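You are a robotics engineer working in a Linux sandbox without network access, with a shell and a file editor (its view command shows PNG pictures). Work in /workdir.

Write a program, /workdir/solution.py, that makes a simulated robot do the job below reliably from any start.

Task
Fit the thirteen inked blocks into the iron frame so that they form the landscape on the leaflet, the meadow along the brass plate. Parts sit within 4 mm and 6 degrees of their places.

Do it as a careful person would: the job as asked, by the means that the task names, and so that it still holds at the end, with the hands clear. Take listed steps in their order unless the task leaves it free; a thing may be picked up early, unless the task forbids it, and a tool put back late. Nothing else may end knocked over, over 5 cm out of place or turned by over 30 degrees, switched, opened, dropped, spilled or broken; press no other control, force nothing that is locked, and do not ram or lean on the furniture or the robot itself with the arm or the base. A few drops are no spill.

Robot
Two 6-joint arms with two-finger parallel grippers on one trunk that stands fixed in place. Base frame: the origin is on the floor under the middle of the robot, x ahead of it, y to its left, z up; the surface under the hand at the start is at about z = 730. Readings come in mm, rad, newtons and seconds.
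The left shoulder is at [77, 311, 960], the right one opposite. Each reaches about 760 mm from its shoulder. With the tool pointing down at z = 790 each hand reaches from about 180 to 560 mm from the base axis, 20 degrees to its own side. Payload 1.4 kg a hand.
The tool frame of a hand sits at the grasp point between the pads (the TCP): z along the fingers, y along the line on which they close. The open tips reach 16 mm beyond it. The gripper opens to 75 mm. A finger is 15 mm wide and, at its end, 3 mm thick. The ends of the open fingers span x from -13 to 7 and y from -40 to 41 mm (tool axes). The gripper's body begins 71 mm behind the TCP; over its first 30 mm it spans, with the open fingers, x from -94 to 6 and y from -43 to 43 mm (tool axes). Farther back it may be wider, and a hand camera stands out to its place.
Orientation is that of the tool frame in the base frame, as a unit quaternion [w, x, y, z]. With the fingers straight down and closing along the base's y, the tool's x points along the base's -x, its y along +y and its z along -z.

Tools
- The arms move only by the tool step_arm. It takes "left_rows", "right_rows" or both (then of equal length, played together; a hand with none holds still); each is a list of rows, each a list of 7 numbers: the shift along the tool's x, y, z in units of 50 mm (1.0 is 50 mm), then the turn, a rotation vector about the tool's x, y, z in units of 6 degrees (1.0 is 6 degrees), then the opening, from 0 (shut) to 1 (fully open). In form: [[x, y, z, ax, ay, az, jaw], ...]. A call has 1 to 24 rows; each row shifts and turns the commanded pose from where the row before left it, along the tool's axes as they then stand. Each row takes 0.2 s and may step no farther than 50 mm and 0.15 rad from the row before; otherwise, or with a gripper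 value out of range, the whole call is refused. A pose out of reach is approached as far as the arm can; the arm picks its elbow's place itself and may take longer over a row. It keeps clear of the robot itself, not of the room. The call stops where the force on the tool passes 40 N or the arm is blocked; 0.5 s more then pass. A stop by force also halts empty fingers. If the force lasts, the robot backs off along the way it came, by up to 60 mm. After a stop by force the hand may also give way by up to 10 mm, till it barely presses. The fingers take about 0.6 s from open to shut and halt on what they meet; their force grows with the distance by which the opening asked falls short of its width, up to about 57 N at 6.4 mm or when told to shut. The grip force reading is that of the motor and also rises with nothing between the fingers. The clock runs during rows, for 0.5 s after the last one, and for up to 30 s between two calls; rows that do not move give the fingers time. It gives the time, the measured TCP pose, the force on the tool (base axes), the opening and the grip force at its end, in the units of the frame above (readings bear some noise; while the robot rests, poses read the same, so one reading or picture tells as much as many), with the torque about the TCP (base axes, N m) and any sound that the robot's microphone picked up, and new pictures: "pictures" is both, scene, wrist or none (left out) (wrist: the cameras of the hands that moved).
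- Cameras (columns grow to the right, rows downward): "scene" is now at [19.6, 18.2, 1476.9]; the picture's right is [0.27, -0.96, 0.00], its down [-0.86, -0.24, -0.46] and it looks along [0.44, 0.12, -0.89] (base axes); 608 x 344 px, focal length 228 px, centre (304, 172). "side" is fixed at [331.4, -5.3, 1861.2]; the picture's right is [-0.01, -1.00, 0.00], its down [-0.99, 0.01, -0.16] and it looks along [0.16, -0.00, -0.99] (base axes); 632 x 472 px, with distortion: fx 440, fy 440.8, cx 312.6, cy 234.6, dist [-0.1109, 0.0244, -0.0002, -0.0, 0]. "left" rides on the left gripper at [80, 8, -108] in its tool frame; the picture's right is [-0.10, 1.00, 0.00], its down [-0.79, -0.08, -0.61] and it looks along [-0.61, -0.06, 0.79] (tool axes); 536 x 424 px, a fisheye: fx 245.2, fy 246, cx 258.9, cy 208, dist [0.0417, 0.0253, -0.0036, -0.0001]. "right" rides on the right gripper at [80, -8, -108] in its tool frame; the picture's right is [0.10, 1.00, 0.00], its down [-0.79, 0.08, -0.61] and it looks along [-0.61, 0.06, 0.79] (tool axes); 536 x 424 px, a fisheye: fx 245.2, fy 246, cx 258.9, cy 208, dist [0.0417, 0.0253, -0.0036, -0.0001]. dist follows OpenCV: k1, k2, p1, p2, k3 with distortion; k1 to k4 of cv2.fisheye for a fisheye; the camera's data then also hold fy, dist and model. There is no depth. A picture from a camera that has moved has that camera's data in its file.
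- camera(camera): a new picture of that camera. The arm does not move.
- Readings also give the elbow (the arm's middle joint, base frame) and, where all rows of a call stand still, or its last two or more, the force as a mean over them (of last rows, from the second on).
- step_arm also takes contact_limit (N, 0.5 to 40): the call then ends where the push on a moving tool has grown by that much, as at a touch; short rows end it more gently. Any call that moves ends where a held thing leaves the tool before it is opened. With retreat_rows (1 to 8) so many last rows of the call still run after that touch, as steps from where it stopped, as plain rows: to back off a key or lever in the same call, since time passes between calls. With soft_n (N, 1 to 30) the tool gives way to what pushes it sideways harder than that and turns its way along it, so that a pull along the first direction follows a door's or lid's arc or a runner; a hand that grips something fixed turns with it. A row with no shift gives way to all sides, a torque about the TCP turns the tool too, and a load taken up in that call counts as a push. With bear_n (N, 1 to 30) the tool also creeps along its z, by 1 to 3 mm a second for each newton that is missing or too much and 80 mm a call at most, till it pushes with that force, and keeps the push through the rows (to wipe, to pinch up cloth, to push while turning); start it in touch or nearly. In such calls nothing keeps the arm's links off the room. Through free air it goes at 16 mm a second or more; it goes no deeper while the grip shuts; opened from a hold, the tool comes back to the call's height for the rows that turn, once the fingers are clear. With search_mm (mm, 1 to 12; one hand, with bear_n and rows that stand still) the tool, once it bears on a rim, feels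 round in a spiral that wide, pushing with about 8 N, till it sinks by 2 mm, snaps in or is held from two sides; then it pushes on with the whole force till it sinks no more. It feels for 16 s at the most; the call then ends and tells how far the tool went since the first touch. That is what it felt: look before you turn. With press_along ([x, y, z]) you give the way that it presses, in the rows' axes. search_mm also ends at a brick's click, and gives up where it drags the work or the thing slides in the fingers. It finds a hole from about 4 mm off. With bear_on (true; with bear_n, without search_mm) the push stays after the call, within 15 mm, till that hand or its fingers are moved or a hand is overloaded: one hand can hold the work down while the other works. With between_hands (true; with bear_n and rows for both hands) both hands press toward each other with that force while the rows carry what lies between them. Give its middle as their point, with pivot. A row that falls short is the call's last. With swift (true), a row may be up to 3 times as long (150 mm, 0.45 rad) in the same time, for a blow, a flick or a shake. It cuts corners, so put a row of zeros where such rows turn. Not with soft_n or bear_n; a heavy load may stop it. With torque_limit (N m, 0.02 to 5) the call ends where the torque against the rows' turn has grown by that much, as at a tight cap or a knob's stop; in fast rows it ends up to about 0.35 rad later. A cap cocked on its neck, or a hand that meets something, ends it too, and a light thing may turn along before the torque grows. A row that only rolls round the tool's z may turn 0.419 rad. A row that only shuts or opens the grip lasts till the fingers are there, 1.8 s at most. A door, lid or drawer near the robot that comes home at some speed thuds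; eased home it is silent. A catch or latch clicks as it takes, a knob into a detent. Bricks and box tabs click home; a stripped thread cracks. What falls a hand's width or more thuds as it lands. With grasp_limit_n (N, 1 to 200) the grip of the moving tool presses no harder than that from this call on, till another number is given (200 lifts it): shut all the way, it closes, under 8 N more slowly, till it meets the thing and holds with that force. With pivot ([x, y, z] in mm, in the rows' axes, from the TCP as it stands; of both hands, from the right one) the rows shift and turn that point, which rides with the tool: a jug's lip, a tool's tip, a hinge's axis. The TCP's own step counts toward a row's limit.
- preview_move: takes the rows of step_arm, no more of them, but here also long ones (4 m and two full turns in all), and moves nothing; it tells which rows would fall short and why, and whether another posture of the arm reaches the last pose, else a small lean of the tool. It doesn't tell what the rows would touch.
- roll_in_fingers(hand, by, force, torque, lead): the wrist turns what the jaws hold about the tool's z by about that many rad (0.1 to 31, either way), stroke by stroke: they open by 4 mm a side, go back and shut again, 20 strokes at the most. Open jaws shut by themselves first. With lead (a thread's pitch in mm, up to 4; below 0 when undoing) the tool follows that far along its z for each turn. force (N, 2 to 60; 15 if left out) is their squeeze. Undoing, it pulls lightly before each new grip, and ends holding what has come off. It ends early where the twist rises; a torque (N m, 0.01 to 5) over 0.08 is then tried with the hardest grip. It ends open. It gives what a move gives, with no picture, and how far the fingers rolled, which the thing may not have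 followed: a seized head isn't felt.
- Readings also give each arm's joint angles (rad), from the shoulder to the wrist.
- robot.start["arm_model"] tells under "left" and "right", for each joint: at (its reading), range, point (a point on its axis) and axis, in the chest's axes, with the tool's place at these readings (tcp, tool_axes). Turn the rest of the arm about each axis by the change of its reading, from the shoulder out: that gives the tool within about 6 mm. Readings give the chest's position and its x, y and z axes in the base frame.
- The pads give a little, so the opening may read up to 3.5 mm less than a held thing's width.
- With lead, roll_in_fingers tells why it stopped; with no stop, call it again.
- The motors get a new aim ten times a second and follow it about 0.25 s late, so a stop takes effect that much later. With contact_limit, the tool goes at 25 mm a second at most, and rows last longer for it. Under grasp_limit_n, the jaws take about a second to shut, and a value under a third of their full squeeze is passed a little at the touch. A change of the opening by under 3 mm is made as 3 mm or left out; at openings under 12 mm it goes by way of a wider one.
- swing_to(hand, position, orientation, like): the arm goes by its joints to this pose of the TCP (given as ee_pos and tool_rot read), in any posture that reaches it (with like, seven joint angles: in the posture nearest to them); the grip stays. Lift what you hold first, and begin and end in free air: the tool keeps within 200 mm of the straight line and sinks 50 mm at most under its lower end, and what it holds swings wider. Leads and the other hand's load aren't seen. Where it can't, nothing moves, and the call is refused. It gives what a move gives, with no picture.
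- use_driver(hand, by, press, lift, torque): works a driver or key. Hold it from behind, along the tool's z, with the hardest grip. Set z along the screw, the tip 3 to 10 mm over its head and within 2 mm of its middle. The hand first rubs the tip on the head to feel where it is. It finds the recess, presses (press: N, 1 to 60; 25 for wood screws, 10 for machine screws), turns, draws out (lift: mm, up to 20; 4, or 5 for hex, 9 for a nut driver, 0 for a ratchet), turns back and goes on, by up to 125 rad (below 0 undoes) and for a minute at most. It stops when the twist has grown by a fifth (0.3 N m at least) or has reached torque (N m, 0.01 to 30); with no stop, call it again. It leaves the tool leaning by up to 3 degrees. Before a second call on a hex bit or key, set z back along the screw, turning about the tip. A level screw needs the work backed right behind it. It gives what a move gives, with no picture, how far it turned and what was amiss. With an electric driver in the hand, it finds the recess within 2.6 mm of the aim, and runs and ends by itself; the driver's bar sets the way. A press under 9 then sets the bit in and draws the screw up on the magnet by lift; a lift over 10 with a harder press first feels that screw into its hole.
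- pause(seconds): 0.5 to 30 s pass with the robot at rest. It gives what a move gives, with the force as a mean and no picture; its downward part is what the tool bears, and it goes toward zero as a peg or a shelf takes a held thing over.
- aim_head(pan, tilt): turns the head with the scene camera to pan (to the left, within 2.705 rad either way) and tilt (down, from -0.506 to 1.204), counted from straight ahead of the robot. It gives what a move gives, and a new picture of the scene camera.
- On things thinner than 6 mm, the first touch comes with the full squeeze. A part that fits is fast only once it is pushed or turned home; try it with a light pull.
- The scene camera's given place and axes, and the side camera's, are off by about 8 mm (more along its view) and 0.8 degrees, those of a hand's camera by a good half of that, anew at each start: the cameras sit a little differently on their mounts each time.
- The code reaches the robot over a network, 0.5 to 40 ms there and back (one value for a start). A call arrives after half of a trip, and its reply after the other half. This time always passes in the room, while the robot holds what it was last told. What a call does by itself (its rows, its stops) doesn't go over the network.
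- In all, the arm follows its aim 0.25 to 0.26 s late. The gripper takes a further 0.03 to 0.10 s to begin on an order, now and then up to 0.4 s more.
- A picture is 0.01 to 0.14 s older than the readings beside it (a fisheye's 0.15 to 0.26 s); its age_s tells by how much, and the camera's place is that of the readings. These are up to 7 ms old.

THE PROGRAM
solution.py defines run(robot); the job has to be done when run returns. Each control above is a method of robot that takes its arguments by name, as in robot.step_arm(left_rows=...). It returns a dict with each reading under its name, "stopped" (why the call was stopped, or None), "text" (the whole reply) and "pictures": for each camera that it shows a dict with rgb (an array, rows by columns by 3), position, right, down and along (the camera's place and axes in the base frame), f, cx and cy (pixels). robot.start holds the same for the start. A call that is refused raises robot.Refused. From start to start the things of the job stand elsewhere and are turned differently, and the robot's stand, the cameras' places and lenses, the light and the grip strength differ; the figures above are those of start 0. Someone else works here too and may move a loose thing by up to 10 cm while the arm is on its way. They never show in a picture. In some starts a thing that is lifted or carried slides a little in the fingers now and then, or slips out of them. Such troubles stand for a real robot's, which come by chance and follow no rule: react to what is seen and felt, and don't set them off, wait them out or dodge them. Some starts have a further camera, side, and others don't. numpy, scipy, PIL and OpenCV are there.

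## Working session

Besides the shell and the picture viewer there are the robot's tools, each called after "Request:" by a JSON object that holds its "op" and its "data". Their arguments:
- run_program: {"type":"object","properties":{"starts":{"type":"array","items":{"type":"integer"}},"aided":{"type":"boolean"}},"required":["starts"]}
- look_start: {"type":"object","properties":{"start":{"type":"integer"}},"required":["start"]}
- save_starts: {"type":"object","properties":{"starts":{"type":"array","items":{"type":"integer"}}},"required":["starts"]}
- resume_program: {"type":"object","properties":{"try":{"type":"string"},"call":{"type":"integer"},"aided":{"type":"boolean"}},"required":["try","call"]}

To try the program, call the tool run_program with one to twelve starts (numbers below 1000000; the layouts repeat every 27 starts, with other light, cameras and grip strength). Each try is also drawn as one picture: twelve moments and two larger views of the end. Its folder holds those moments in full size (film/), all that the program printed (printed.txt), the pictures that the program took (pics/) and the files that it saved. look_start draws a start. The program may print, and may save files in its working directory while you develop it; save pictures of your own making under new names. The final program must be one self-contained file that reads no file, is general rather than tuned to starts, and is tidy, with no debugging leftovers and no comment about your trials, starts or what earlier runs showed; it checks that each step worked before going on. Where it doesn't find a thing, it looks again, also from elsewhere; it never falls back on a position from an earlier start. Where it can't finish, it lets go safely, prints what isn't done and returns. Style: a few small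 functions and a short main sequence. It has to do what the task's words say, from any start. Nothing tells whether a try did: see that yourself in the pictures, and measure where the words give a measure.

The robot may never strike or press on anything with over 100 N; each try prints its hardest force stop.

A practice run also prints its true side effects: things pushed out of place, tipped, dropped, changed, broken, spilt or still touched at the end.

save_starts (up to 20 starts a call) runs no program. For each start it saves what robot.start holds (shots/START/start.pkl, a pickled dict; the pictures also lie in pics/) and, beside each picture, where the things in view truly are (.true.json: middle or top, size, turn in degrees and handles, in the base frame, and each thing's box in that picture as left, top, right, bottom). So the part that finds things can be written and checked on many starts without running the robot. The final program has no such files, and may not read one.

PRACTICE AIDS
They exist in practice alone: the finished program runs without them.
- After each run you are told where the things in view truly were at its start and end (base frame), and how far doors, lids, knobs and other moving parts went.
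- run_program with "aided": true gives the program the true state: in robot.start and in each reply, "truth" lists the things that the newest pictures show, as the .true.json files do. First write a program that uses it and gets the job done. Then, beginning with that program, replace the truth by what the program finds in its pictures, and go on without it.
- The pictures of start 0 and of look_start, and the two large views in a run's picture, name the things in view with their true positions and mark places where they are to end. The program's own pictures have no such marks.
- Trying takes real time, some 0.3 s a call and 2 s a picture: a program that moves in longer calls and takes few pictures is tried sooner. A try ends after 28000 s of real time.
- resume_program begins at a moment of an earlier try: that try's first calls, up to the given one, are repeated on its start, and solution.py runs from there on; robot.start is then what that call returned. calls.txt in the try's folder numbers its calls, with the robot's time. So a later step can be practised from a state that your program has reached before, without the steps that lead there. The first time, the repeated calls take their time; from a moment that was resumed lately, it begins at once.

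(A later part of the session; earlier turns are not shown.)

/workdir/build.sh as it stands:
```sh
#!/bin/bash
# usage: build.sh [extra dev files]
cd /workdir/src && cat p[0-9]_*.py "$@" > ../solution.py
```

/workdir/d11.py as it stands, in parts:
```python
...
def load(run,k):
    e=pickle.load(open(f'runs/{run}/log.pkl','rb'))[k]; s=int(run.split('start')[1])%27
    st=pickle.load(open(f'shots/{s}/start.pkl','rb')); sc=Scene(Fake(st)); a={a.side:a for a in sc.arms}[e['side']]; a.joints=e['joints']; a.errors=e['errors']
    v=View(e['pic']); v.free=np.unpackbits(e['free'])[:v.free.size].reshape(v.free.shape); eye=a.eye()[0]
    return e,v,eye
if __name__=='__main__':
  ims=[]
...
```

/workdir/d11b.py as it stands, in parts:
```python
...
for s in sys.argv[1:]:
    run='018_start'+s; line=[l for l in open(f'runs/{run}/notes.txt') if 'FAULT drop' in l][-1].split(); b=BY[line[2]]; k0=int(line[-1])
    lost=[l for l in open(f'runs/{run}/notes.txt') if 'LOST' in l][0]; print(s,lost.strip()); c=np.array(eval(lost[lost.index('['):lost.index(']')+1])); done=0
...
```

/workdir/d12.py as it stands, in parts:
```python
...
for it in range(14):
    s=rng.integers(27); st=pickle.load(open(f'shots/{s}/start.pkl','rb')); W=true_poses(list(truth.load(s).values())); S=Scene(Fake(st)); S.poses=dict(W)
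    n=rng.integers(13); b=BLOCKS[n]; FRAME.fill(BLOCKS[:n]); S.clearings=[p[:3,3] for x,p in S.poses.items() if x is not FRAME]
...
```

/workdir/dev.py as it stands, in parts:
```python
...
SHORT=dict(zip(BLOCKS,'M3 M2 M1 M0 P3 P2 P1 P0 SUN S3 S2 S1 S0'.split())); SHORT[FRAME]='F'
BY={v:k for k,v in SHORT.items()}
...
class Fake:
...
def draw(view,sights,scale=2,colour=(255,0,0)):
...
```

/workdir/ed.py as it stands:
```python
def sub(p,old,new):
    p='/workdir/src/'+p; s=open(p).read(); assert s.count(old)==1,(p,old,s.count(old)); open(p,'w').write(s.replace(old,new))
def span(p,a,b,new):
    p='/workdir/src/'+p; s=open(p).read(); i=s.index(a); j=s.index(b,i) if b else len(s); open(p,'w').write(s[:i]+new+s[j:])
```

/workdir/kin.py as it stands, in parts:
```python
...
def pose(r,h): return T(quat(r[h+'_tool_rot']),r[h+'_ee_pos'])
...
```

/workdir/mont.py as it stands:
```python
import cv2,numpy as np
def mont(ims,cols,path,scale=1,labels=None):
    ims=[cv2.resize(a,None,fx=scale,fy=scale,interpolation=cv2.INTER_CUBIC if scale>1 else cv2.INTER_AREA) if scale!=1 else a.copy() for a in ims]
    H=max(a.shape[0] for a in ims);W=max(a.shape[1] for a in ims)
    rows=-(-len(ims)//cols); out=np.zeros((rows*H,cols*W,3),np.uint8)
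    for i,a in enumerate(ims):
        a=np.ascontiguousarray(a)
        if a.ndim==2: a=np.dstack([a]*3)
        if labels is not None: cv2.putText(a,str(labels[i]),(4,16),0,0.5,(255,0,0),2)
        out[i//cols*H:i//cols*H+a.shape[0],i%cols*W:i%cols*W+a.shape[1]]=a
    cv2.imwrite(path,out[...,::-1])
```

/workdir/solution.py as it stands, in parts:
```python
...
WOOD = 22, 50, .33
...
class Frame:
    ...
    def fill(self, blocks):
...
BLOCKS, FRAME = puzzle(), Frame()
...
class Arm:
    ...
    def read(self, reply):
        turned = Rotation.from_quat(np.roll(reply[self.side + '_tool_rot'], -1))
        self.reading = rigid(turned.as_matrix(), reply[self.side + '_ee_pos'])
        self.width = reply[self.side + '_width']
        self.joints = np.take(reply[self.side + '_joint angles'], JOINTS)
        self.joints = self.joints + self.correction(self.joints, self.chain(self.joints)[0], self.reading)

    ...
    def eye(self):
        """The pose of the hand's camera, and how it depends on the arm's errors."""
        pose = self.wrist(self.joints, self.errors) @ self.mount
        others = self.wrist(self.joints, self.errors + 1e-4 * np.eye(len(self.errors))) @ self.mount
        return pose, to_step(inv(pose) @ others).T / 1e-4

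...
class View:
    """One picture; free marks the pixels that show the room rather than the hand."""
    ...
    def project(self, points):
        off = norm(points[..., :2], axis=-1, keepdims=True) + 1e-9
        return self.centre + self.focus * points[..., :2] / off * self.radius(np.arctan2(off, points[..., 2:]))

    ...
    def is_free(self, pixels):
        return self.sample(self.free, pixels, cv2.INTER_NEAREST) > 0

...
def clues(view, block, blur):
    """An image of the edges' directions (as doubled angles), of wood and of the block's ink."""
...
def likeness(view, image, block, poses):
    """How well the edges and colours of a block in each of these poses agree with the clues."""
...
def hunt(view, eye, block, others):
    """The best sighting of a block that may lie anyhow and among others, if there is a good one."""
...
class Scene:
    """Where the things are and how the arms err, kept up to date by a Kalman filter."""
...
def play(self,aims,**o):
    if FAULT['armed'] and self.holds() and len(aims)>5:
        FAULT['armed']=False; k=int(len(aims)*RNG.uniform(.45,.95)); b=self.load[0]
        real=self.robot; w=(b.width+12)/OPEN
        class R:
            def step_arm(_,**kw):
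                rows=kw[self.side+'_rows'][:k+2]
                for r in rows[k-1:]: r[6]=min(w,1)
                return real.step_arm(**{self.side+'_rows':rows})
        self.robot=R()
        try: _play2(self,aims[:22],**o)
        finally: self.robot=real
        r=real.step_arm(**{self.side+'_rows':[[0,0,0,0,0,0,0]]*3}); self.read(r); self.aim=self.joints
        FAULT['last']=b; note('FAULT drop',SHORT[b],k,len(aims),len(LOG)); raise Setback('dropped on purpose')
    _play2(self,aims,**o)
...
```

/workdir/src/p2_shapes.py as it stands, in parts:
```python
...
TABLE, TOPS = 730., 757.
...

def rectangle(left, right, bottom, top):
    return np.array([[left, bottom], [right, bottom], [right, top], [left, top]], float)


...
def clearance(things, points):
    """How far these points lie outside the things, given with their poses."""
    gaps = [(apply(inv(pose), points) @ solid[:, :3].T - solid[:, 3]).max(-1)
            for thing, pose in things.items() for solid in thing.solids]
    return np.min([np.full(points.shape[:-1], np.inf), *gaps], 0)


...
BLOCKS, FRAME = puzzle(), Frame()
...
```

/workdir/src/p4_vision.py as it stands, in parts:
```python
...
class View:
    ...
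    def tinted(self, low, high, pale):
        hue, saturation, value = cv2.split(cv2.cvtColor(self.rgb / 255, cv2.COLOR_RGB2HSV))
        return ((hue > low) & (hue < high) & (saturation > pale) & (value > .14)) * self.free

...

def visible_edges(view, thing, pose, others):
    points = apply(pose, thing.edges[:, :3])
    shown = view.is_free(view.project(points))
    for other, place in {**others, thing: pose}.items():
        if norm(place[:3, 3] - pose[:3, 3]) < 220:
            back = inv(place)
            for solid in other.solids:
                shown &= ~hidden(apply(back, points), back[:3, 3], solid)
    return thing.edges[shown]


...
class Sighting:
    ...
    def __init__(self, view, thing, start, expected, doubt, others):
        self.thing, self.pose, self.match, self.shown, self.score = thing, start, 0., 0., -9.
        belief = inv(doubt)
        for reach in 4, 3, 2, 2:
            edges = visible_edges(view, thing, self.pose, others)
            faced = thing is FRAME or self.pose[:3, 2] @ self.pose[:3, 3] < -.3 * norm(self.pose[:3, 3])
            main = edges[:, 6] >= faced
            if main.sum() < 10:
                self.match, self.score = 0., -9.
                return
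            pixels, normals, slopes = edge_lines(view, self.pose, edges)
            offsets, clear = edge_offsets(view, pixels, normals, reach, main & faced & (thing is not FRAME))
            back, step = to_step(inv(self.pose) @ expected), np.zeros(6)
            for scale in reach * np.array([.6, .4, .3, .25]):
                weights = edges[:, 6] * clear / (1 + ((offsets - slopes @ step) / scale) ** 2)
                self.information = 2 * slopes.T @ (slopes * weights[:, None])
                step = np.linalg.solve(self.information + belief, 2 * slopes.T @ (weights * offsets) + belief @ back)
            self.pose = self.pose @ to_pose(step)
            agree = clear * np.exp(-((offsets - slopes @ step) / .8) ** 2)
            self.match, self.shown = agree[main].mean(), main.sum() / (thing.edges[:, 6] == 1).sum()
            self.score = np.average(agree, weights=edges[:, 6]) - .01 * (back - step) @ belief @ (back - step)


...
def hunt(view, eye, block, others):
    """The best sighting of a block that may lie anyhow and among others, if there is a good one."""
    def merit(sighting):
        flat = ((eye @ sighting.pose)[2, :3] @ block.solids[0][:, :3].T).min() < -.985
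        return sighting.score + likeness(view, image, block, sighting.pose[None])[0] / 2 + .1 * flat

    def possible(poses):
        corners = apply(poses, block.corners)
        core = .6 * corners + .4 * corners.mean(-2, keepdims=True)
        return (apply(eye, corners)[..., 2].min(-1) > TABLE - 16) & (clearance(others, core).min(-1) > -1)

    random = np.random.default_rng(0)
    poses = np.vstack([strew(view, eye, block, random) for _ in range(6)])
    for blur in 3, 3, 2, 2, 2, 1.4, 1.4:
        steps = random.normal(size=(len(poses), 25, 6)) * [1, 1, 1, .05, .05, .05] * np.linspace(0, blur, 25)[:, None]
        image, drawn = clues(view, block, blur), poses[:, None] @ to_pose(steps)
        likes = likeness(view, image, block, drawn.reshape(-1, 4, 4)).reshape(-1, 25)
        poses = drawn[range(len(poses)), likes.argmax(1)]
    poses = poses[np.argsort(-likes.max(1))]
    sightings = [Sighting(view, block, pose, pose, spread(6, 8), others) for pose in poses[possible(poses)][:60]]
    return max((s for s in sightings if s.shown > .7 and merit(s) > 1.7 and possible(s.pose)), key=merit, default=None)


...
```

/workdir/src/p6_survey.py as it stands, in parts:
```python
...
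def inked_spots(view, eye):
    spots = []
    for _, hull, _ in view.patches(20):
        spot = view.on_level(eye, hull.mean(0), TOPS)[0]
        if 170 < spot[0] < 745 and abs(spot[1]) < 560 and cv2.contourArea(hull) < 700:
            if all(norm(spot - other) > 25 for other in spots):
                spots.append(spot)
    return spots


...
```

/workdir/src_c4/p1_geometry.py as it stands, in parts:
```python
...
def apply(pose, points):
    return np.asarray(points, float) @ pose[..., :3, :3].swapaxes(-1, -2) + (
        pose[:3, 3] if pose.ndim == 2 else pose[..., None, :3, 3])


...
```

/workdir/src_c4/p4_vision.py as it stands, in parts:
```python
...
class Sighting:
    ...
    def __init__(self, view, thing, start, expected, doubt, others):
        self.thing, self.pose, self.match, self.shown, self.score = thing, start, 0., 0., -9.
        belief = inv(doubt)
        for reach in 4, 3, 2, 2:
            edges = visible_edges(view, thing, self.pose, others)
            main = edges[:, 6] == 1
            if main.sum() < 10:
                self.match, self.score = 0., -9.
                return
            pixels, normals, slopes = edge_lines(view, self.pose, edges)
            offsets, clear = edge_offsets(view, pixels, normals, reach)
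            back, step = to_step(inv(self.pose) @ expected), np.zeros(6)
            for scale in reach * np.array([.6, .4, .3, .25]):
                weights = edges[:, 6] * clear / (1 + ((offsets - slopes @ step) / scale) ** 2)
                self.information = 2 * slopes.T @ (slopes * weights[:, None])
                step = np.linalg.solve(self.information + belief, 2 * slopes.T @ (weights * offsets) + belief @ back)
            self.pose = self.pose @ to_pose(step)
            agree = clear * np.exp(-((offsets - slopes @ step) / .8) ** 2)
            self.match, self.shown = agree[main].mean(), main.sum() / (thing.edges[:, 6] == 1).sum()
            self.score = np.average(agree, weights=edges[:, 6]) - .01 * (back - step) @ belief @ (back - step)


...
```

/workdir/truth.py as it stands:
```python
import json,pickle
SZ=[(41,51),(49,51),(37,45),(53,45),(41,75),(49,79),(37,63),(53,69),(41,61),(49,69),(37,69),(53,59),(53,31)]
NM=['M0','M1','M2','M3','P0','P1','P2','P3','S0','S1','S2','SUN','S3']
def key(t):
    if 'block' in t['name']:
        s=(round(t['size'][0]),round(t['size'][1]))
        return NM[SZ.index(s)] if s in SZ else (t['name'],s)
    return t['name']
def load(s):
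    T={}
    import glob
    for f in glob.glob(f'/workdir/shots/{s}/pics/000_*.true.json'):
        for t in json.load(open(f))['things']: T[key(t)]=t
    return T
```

View /workdir/v/b.png

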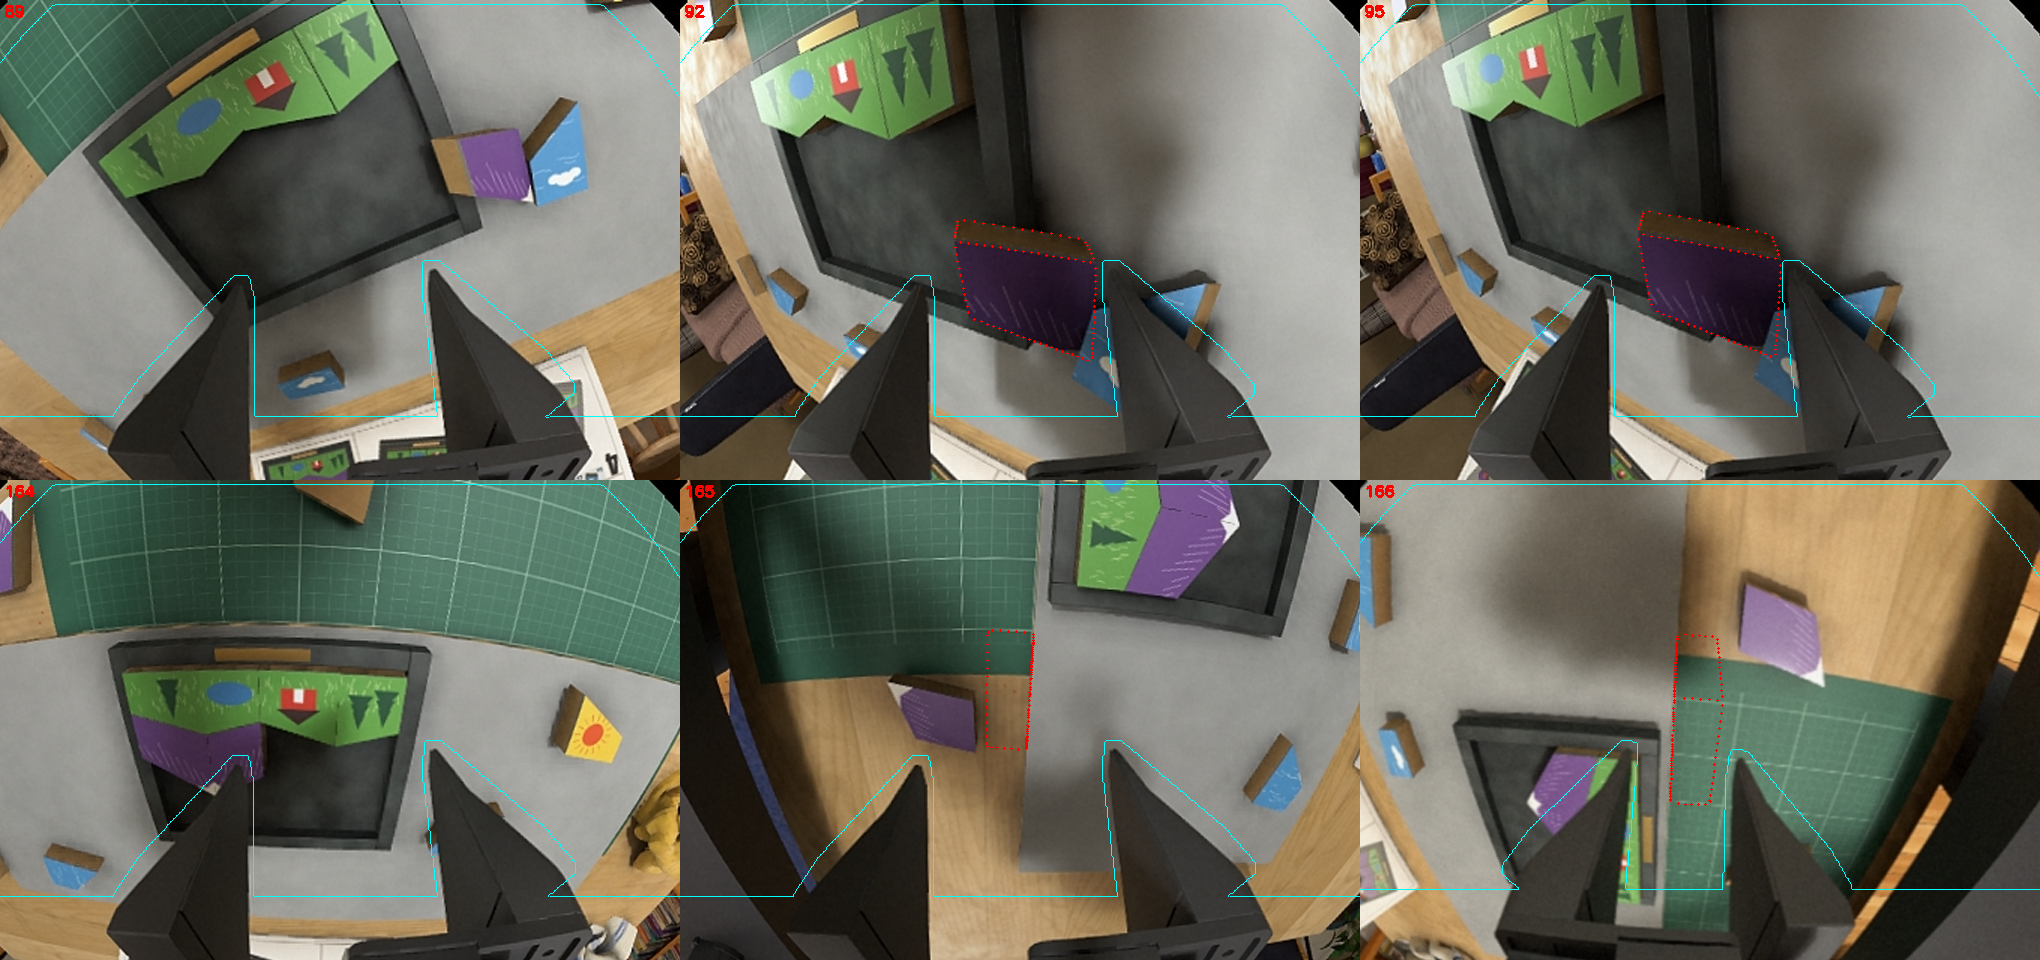

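View /workdir/v/a.png

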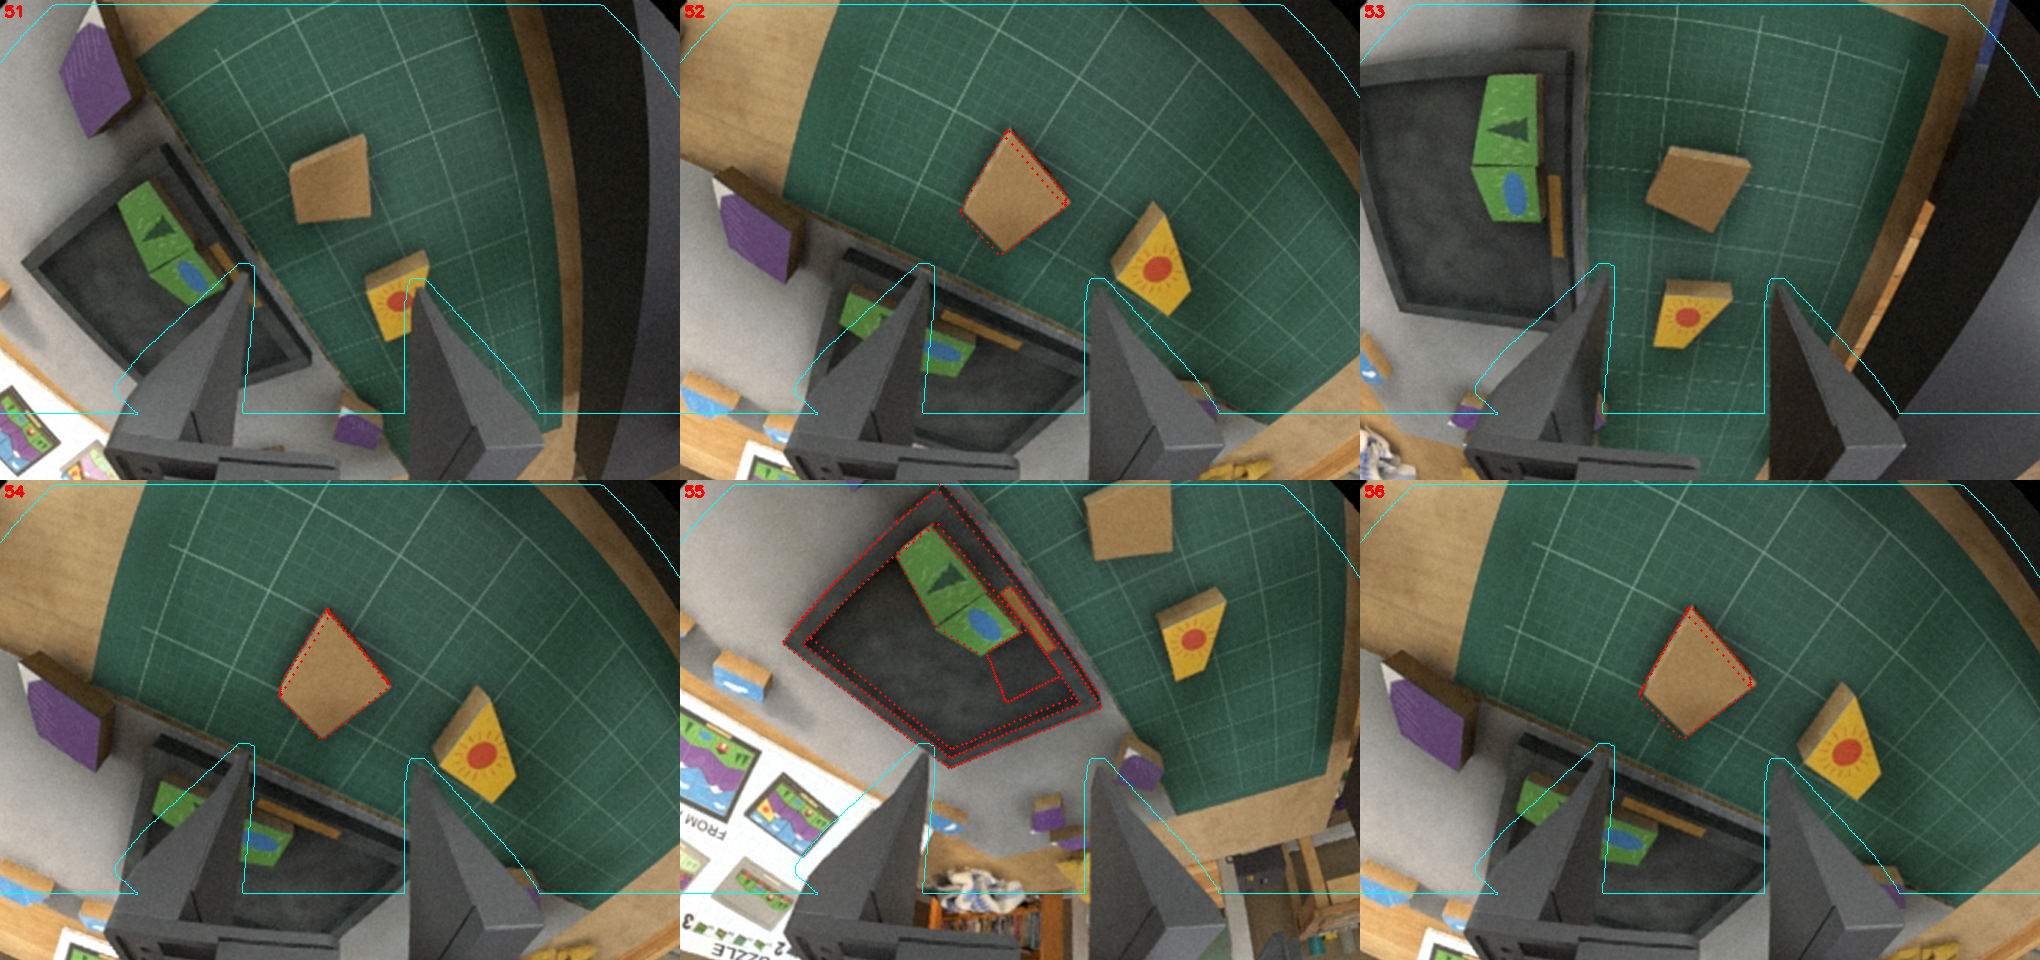

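```bash
cd /workdir && cp -r src src_c5 && cat ed.py && cat > e1.py <<'EOF'
from ed import *
f='src/p4_vision.py'
sub(f,'''def visible_edges(view, thing, pose, others):
    points = apply(pose, thing.edges[:, :3])
''','''def ink_faces_camera(thing, pose):
    return thing is not FRAME and pose[:3, 2] @ pose[:3, 3] < -.3 * norm(pose[:3, 3])


def visible_edges(view, thing, pose, others):
    """The edge points in sight; of a block that is turned away, its silhouette counts most."""
    edges = thing.edges.copy()
    if thing is not FRAME and not ink_faces_camera(thing, pose):
        normals, ends = thing.solids[0][:, :3].T, thing.solids[0][:, 3]
        inner = ((edges[:, :3] @ normals < ends - .5) | (inv(pose)[:3, 3] @ normals > ends)).all(1)
        edges[:, 6] = np.where(inner, .3, 1)
    points = apply(pose, edges[:, :3])
''')
sub(f,"    return thing.edges[shown]\n","    return edges[shown]\n")
sub(f,'''            faced = thing is FRAME or self.pose[:3, 2] @ self.pose[:3, 3] < -.3 * norm(self.pose[:3, 3])
            main = edges[:, 6] >= faced
''','''            main = edges[:, 6] == 1
''')
sub(f,"main & faced & (thing is not FRAME))","main & ink_faces_camera(thing, self.pose))")
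span(f,'    def possible(poses):','    random = np.random.default_rng(0)\n    poses = np.vstack([strew','''    def possible(poses):
        corners = apply(poses, block.corners)
        core, (x, y, z) = .6 * corners + .4 * corners.mean(-2, keepdims=True), apply(eye, corners).T
        borne = (z.min(0) < TABLE + 22) | (clearance(others, apply(poses, block.edges[:, :3])).min(-1) < 8)
        return on_table(x.mean(0), y.mean(0)) & (z.min(0) > TABLE - 16) & borne & (clearance(others, core).min(-1) > -1)

''')
sub('src/p2_shapes.py','def rectangle(','''def on_table(x, y):
    return (170 < x) & (x < 745) & (np.abs(y) < 560)


def rectangle(''')
sub('src/p6_survey.py','if 170 < spot[0] < 745 and abs(spot[1]) < 560 and','if on_table(*spot[:2]) and')
EOF
python e1.py; sed -n '/^def hunt/,/^def brass/p' src/p4_vision.py; cat dev.py
```

```text
def sub(p,old,new):
    p='/workdir/src/'+p; s=open(p).read(); assert s.count(old)==1,(p,old,s.count(old)); open(p,'w').write(s.replace(old,new))
def span(p,a,b,new):
    p='/workdir/src/'+p; s=open(p).read(); i=s.index(a); j=s.index(b,i) if b else len(s); open(p,'w').write(s[:i]+new+s[j:])
def hunt(view, eye, block, others):
    """The best sighting of a block that may lie anyhow and among others, if there is a good one."""
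    def merit(sighting):
        flat = ((eye @ sighting.pose)[2, :3] @ block.solids[0][:, :3].T).min() < -.985
        return sighting.score + likeness(view, image, block, sighting.pose[None])[0] / 2 + .1 * flat

    def possible(poses):
        corners = apply(poses, block.corners)
        core = .6 * corners + .4 * corners.mean(-2, keepdims=True)
        return (apply(eye, corners)[..., 2].min(-1) > TABLE - 16) & (clearance(others, core).min(-1) > -1)

    random = np.random.default_rng(0)
    poses = np.vstack([strew(view, eye, block, random) for _ in range(6)])
    for blur in 3, 3, 2, 2, 2, 1.4, 1.4:
        steps = random.normal(size=(len(poses), 25, 6)) * [1, 1, 1, .05, .05, .05] * np.linspace(0, blur, 25)[:, None]
        image, drawn = clues(view, block, blur), poses[:, None] @ to_pose(steps)
        likes = likeness(view, image, block, drawn.reshape(-1, 4, 4)).reshape(-1, 25)
        poses = drawn[range(len(poses)), likes.argmax(1)]
    poses = poses[np.argsort(-likes.max(1))]
    sightings = [Sighting(view, block, pose, pose, spread(6, 8), others) for pose in poses[possible(poses)][:60]]
    return max((s for s in sightings if s.shown > .7 and merit(s) > 1.7 and possible(s.pose)), key=merit, default=None)


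def brass_lead(view, pose):
import pickle,json,glob,sys,time
from solution import *
import truth
from mont import mont
np.set_printoptions(precision=2,suppress=True,linewidth=200)
SHORT=dict(zip(BLOCKS,'M3 M2 M1 M0 P3 P2 P1 P0 SUN S3 S2 S1 S0'.split())); SHORT[FRAME]='F'
BY={v:k for k,v in SHORT.items()}
def true_poses(tr):
    W={}
    for t in tr:
        k=truth.key(t)
        if k=='iron frame': W[FRAME]=shift(*t['centre'][:2],t['centre'][2]-8.3)@turn('z',np.radians(t['yaw']))
        elif k in BY:
            b=BY[k]; c=(b.outline.min(0)+b.outline.max(0))/2
            W[b]=shift(*t['centre'])@turn('z',np.radians(t['yaw']))@shift(-c[0],-c[1],11)
    return W
def tilts(tr): return {BY[truth.key(t)]:t['tilt'] for t in tr if truth.key(t) in BY}
class Fake:
    def __init__(s,start): s.start=start
def draw(view,sights,scale=2,colour=(255,0,0)):
    im=cv2.resize(view.lens['rgb'],None,fx=scale,fy=scale,interpolation=cv2.INTER_CUBIC)
    m=cv2.resize(view.free,None,fx=scale,fy=scale,interpolation=cv2.INTER_NEAREST)
    im[cv2.Canny(m*255,50,100)>0]=(0,255,255)
    for thing,pose,label in sights:
        E=visible_edges(view,thing,pose,{t:p for t,p,_ in sights})
        for u in view.project(apply(pose,E[:,:3])): cv2.circle(im,tuple(((u+.5)*scale-.5).round().astype(int)),1,colour,-1)
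        u=view.project(pose[:3,3][None])[0]*scale; cv2.putText(im,label,(int(u[0])-20,int(u[1])),0,.45,(255,255,255),2);cv2.putText(im,label,(int(u[0])-20,int(u[1])),0,.45,(0,0,0),1)
    return im
STARTS=[3,6,8,12,15,19,26,31,40,47,50,52]Traceback (most recent call last):
  File "/workdir/e1.py", line 3, in <module>
    sub(f,'''def visible_edges(view, thing, pose, others):
    ~~~^^^^^^^^^^^^^^^^^^^^^^^^^^^^^^^^^^^^^^^^^^^^^^^^^^^
        points = apply(pose, thing.edges[:, :3])
        ^^^^^^^^^^^^^^^^^^^^^^^^^^^^^^^^^^^^^^^^
    ...<11 lines>...
        points = apply(pose, edges[:, :3])
        ^^^^^^^^^^^^^^^^^^^^^^^^^^^^^^^^^^
    ''')
    ^^^^
  File "/workdir/ed.py", line 2, in sub
    p='/workdir/src/'+p; s=open(p).read(); assert s.count(old)==1,(p,old,s.count(old)); open(p,'w').write(s.replace(old,new))
                           ~~~~^^^
FileNotFoundError: [Errno 2] No such file or directory: '/workdir/src/src/p4_vision.py'
```

```bash
cd /workdir && sed -i "s#'src/p#'p#g" e1.py && python e1.py && ./build.sh && cat > d13.py <<'EOF'
from dev import *
import re
cases=[]
for run in sorted(glob.glob('runs/01[89]_*')):
    lines=open(run+'/notes.txt').read().split('\n'); L=pickle.load(open(run+'/log.pkl','rb')); s=int(run.split('start')[1])%27
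    sc=Scene(Fake(pickle.load(open(f'shots/{s}/start.pkl','rb')))); k0=0; seen=set()
    for l in lines:
        w=l.split()
        if l.startswith('FAULT drop'): k0=int(w[-1])
        if l.startswith(('FOUND','LOST')):
            c=np.array(eval(l[l.index('['):l.index(']')+1])); tilt=float(w[-1])
            ks=range(int(w[2])-int(w[3]),int(w[2])) if w[0]=='FOUND' else range(len(L)-25,len(L))
            if tilt<20 and c[2]<765: continue
            key=(w[1],tuple(c))
            for k in list(ks)[:4 if key in seen else 9]:
                e=L[k]; a={a.side:a for a in sc.arms}[e['side']]; a.joints=e['joints']; a.errors=e['errors']
                cases.append(dict(run=run,k=k,b=w[1],c=c,tilt=tilt,pic=e['pic'],free=e['free'],eye=a.eye()[0],poses={n:p for n,p in e['poses'].items() if n!=w[1]}))
            seen.add(key)
pickle.dump(cases,open('d13.pkl','wb')); print(len(cases))
EOF
python d13.py && cat > d14.py <<'EOF'
from dev import *
import solution
from multiprocessing import Pool
C=pickle.load(open('d13.pkl','rb'))
def one(i):
    e=C[i]; b=BY[e['b']]; v=View(e['pic']); v.free=np.unpackbits(e['free'])[:v.free.size].reshape(v.free.shape); eye=e['eye']
    FRAME.fill([x for x in BLOCKS if SHORT[x] not in e['poses'] and x is not b])
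    O={BY[n]:inv(eye)@p for n,p in e['poses'].items()}; g=hunt(v,eye,b,O); u=v.project(apply(inv(eye),e['c']+np.array([[20,0,0],[-20,0,0],[0,20,0],[0,-20,0]])))
    vis=v.is_free(u[None]).mean(); head='%s:%d %s t%d vis %.1f'%(e['run'][5:].replace('_start','/'),e['k'],e['b'],e['tilt'],vis)
    if not g: return head+(' MISS' if vis==1 else ' none')
    P=eye@g.pose; off=apply(P,[b.corners.mean(0)])[0]-e['c']; t=np.degrees(np.arccos(P[2,2]))
    return head+(' ok' if norm(off)<25 and abs(t-e['tilt'])<20 else ' WRONG' if norm(off)<40 else ' FALSE')+' %s t%d sc %.2f sh %.2f like %.2f'%(off.round().astype(int),t,g.score,g.shown,likeness(v,clues(v,b,1.4),b,g.pose[None])[0])
if __name__=='__main__':
    cv2.setNumThreads(1)
    with Pool(2) as p: R=p.map(one,range(len(C)))
    open('d14.txt','w').write('\n'.join(R))
    for k in 'ok none MISS WRONG FALSE'.split(): print(k,sum(' '+k in r for r in R))
EOF
export OMP_NUM_THREADS=1 OPENBLAS_NUM_THREADS=1; time python d14.py; grep -E 'MISS|WRONG|FALSE' d14.txt
```

```text
Traceback (most recent call last):
  File "/workdir/d13.py", line 11, in <module>
    c=np.array(eval(l[l.index('['):l.index(']')+1])); tilt=float(w[-1])
                                                           ~~~~~^^^^^^^
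ValueError: could not convert string to float: ']'
python3.13: can't open file '/workdir/d14.py': [Errno 2] No such file or directory

real	0m0.014s
user	0m0.009s
sys	0m0.005s
grep: d14.txt: No such file or directory
```

```bash
cd /workdir && grep -h -E '^(FOUND|LOST)' runs/018*/notes.txt; sed -i "s/if l.startswith(('FOUND','LOST')):/if l.startswith('LOST') or l.startswith('FOUND') and '019' in run:/" d13.py && python d13.py; cat > d14.py <<'EOF'
from dev import *
import solution
from multiprocessing import Pool
C=pickle.load(open('d13.pkl','rb'))
def one(i):
    e=C[i]; b=BY[e['b']]; v=View(e['pic']); v.free=np.unpackbits(e['free'])[:v.free.size].reshape(v.free.shape); eye=e['eye']
    FRAME.fill([x for x in BLOCKS if SHORT[x] not in e['poses'] and x is not b])
    O={BY[n]:inv(eye)@p for n,p in e['poses'].items()}; g=hunt(v,eye,b,O); u=v.project(apply(inv(eye),e['c']+np.array([[20,0,0],[-20,0,0],[0,20,0],[0,-20,0]])))
    vis=v.is_free(u[None]).mean(); head='%s:%d %s t%d vis %.1f'%(e['run'][5:].replace('_start','/'),e['k'],e['b'],e['tilt'],vis)
    if not g: return head+(' MISS' if vis==1 else ' none')
    P=eye@g.pose; off=apply(P,[b.corners.mean(0)])[0]-e['c']; t=np.degrees(np.arccos(P[2,2]))
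    return head+(' ok' if norm(off)<25 and abs(t-e['tilt'])<20 else ' WRONG' if norm(off)<40 else ' FALSE')+' %s t%d sc %.2f sh %.2f like %.2f'%(off.round().astype(int),t,g.score,g.shown,likeness(v,clues(v,b,1.4),b,g.pose[None])[0])
if __name__=='__main__':
    cv2.setNumThreads(1)
    with Pool(2) as p: R=p.map(one,range(len(C)))
    open('d14.txt','w').write('\n'.join(R))
    for k in 'ok none MISS WRONG FALSE'.split(): print(k,sum(' '+k in r for r in R))
EOF
export OMP_NUM_THREADS=1 OPENBLAS_NUM_THREADS=1; time python d14.py; grep -E 'MISS|WRONG|FALSE' d14.txt
```

```text
FOUND M2 1 [474.0, -130.0, 749.0] 0 [110.6  54.7  -4.7   0.   18. ]
LOST M1 [279.0, 45.0, 756.0] 90
LOST M1 [483.0, -103.0, 760.0] 90
FOUND M2 1 [429.0, -93.0, 749.0] 0 [175.3  11.9  -4.7   0.   86. ]
LOST P1 [325.0, 71.0, 741.0] 180
LOST M2 [440.0, -108.0, 761.0] 90
FOUND M1 1 [354.0, 87.0, 753.0] 34 [ 35.2 -68.3  -0.7  34.  -15. ]
LOST M0 [352.0, -1.0, 751.0] 90
FOUND M1 1 [469.0, -33.0, 749.0] 0 [ 58.6 -81.   -4.7   0.   10. ]
LOST M0 [293.0, -37.0, 741.0] 180
159
ok 78
none 52
MISS 21
WRONG 0
FALSE 8
018/58:44 M1 t90 vis 0.0 FALSE [ 354 -407  -15] t1 sc 0.95 sh 1.00 like 1.87
018/58:45 M1 t90 vis 0.0 FALSE [ 354 -405  -16] t0 sc 0.94 sh 1.00 like 1.88
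018/60:38 M1 t90 vis 0.8 FALSE [ 126 -188  -14] t0 sc 0.96 sh 1.00 like 1.92
018/60:39 M1 t90 vis 0.8 FALSE [ 127 -185  -11] t0 sc 0.95 sh 1.00 like 1.90
018/60:40 M1 t90 vis 0.8 FALSE [ 125 -185  -12] t0 sc 0.94 sh 1.00 like 1.84
018/75:43 M0 t90 vis 1.0 MISS
018/75:46 M0 t90 vis 1.0 MISS
018/75:47 M0 t90 vis 1.0 MISS
018/75:48 M0 t90 vis 1.0 MISS
018/75:49 M0 t90 vis 1.0 MISS
018/75:51 M0 t90 vis 0.0 FALSE [  41 -270   -3] t1 sc 0.94 sh 1.00 like 1.87
018/77:57 M0 t180 vis 1.0 FALSE [ -13 -107    1] t1 sc 0.94 sh 1.00 like 2.01
018/77:58 M0 t180 vis 1.0 FALSE [ -11 -105    0] t1 sc 0.94 sh 0.79 like 1.88
018/77:59 M0 t180 vis 1.0 MISS
018/77:60 M0 t180 vis 1.0 MISS
018/77:61 M0 t180 vis 1.0 MISS
018/77:62 M0 t180 vis 1.0 MISS
018/77:63 M0 t180 vis 1.0 MISS
019/101:165 S1 t90 vis 1.0 MISS
019/101:168 S1 t90 vis 1.0 MISS
019/101:170 S1 t90 vis 1.0 MISS
019/101:171 S1 t90 vis 1.0 MISS
019/85:227 S0 t90 vis 1.0 MISS
019/85:230 S0 t90 vis 1.0 MISS
019/85:240 S0 t90 vis 1.0 MISS
019/85:242 S0 t90 vis 1.0 MISS
019/85:243 S0 t90 vis 1.0 MISS
019/90:162 P1 t180 vis 1.0 MISS
019/94:97 M1 t180 vis 1.0 MISS
real	3m24.808s
user	6m30.186s
sys	0m14.552s
```

```bash
cd /workdir && cat > v4.py <<'EOF'
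from dev import *
C=pickle.load(open('d13.pkl','rb')); ims=[]
for a in sys.argv[1:]:
    e=[e for e in C if '%s:%d'%(e['run'][5:].replace('_start','/'),e['k'])==a][0]; v=View(e['pic']); u=v.project(apply(inv(e['eye']),[e['c']]))[0].astype(int)
    im=np.pad(e['pic']['rgb'],((120,120),(120,120),(0,0)))[u[1]+30:u[1]+210,u[0]+30:u[0]+210]; ims.append(cv2.resize(im,None,fx=2,fy=2))
mont(ims,4,'v/a.png',labels=sys.argv[1:])
EOF
python v4.py 018/75:43 018/75:47 018/77:59 018/77:61 019/101:165 019/101:170 019/85:227 019/90:162; grep ' ok' d14.txt | awk '{print $3,$(NF-4),$(NF-2),$NF}' | sort | awk '{printf "%s; ",$0}'
```

```text
t0 0.84 1.00 1.97; t0 0.85 0.90 1.75; t0 0.86 1.00 1.91; t0 0.87 0.89 1.67; t0 0.87 1.00 1.79; t0 0.88 1.00 1.76; t0 0.89 1.00 1.83; t0 0.90 0.95 1.86; t0 0.91 1.00 1.74; t0 0.92 1.00 1.90; t0 0.92 1.00 1.97; t0 0.93 1.00 1.89; t0 0.93 1.00 1.94; t0 0.94 1.00 1.85; t18 0.92 1.00 1.83; t180 0.72 1.05 1.97; t180 0.73 0.99 1.94; t180 0.77 1.06 2.10; t180 0.78 1.06 2.11; t180 0.80 0.99 1.92; t180 0.80 1.01 2.03; t180 0.82 0.99 1.94; t180 0.82 1.00 2.06; t180 0.82 1.03 2.13; t180 0.82 1.05 1.88; t180 0.82 1.33 1.90; t180 0.83 1.01 2.02; t180 0.83 1.05 1.89; t180 0.83 1.24 2.00; t180 0.84 0.88 1.96; t180 0.84 0.98 1.98; t180 0.84 0.98 2.02; t180 0.84 1.01 2.02; t180 0.84 1.03 2.12; t180 0.84 1.05 1.90; t180 0.84 1.24 2.03; t180 0.84 1.33 1.88; t180 0.85 0.72 1.53; t180 0.85 0.89 1.95; t180 0.85 1.33 1.87; t180 0.87 1.02 1.65; t180 0.87 1.03 2.08; t180 0.87 1.06 1.98; t180 0.88 0.79 1.74; t180 0.88 1.02 1.71; t180 0.89 1.00 2.04; t180 0.90 0.97 1.96; t180 0.91 1.00 1.91; t180 0.91 1.03 1.95; t180 0.92 1.00 2.04; t180 0.92 1.03 1.98; t180 0.92 1.33 2.09; t180 0.93 0.92 1.83; t180 0.93 0.98 1.81; t180 0.93 0.98 1.97; t180 0.94 0.98 1.83; t180 0.94 1.02 1.87; t180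 0.95 1.02 1.86; t180 0.96 1.02 2.08; t28 0.84 1.00 1.86; t28 0.92 1.00 1.88; t31 0.92 0.82 1.89; t90 0.73 1.00 1.79; t90 0.76 1.00 1.79; t90 0.80 1.45 1.75; t90 0.82 1.00 1.58; t90 0.82 1.12 1.70; t90 0.84 0.96 1.84; t90 0.84 1.02 1.90; t90 0.85 0.97 1.88; t90 0.85 1.05 1.76; t90 0.86 1.00 1.72; t90 0.87 0.71 1.98; t90 0.87 1.05 1.70; t90 0.88 0.80 2.02; t90 0.88 1.05 1.79; t90 0.88 1.08 2.03; t90 0.94 1.00 1.96; 
```

View /workdir/v/a.png

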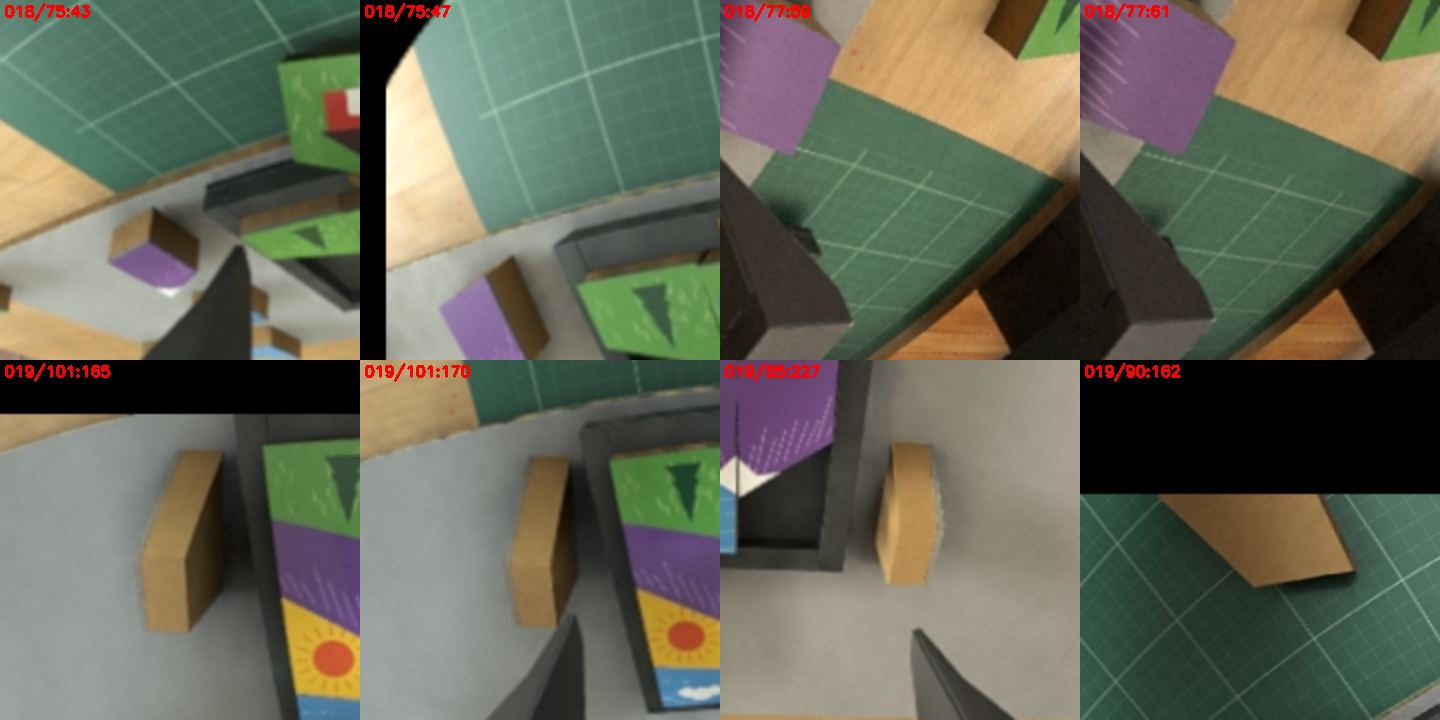

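```bash
cd /workdir && cat > d15.py <<'EOF'
from dev import *
import solution,inspect as I_
C=pickle.load(open('d13.pkl','rb')); ims=[]
src=open('src/p4_vision.py').read(); src=src[src.index('def hunt'):src.index('def brass_lead')]
src=src[:src.rindex('    return max(')]+'    return sorted([(merit(s),s,bool(possible(s.pose))) for s in sightings],key=lambda t:-t[0]),poses,likes.max(1)\n'; exec(src)
for a in sys.argv[1:]:
    e=[e for e in C if '%s:%d'%(e['run'][5:].replace('_start','/'),e['k'])==a][0]; b=BY[e['b']]; v=View(e['pic']); v.free=np.unpackbits(e['free'])[:v.free.size].reshape(v.free.shape); eye=e['eye']
    FRAME.fill([x for x in BLOCKS if SHORT[x] not in e['poses'] and x is not b]); O={BY[n]:inv(eye)@p for n,p in e['poses'].items()}
    R,poses,likes=hunt(v,eye,b,O); d=norm(apply(eye@poses,[b.corners.mean(0)])[:,0]-e['c'],axis=1)
    print(a,'near',(d<40).sum(),'of',len(d),'top60',(d[:60]<40).sum())
    for m,g,p in R[:3]:
        P=eye@g.pose; print('   %.2f sc %.2f sh %.2f'%(m,g.score,g.shown),p,(apply(P,[b.corners.mean(0)])[0]-e['c']).round(),np.degrees(np.arccos(P[2,2])).round())
    u=v.project(apply(inv(eye),[e['c']]))[0].astype(int)
    for im in draw(v,[(b,R[0][1].pose,'')]), cv2.resize(np.dstack([v.tinted(*WOOD)*255]*3).astype(np.uint8),None,fx=2,fy=2):
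        ims.append(np.pad(im,((240,240),(240,240),(0,0)))[2*u[1]+90:2*u[1]+390,2*u[0]+90:2*u[0]+390])
mont(ims,6,'v/a.png')
EOF
python d15.py 019/101:165 019/101:170 019/85:227 019/85:240 019/85:243 019/94:97
```

```text
019/101:165 near 525 of 900 top60 17
   1.56 sc 0.68 sh 1.00 True [ 7. -3. -2.] 89.0
   1.56 sc 0.68 sh 1.00 True [ 7. -3. -2.] 89.0
   1.56 sc 0.68 sh 1.00 True [ 7. -3. -1.] 89.0
019/101:170 near 230 of 900 top60 16
   1.57 sc 0.68 sh 0.90 True [ 17.  -8. -16.] 90.0
   1.55 sc 0.65 sh 0.90 True [ 9. -3. -3.] 89.0
   1.51 sc 0.66 sh 0.89 True [10. -3. -6.] 87.0
019/85:227 near 702 of 900 top60 58
   1.63 sc 0.70 sh 1.03 True [ -5.   3. -10.] 86.0
   1.62 sc 0.69 sh 1.03 True [ -5.   3. -10.] 86.0
   1.62 sc 0.69 sh 1.03 True [ -5.   3. -11.] 86.0
019/85:240 near 0 of 900 top60 0
   1.65 sc 0.81 sh 1.45 True [ 149. -287.   15.] 43.0
   1.64 sc 0.82 sh 1.03 True [ 155. -242.    6.] 48.0
   1.61 sc 0.80 sh 1.03 True [ 162. -199.   -2.] 48.0
019/85:243 near 699 of 900 top60 50
   1.36 sc 0.54 sh 1.00 False [ -17. -145.   12.] 48.0
   1.34 sc 0.54 sh 1.00 True [ -29. -144.   23.] 35.0
   1.32 sc 0.54 sh 1.02 True [-7.  3.  1.] 66.0
019/94:97 near 40 of 900 top60 2
   1.67 sc 0.86 sh 0.89 True [-10.   0.  -3.] 173.0
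   1.59 sc 0.80 sh 0.67 True [-10.  -0.  -2.] 173.0
   1.51 sc 0.74 sh 1.00 False [ 97. -41.  24.] 21.0
```

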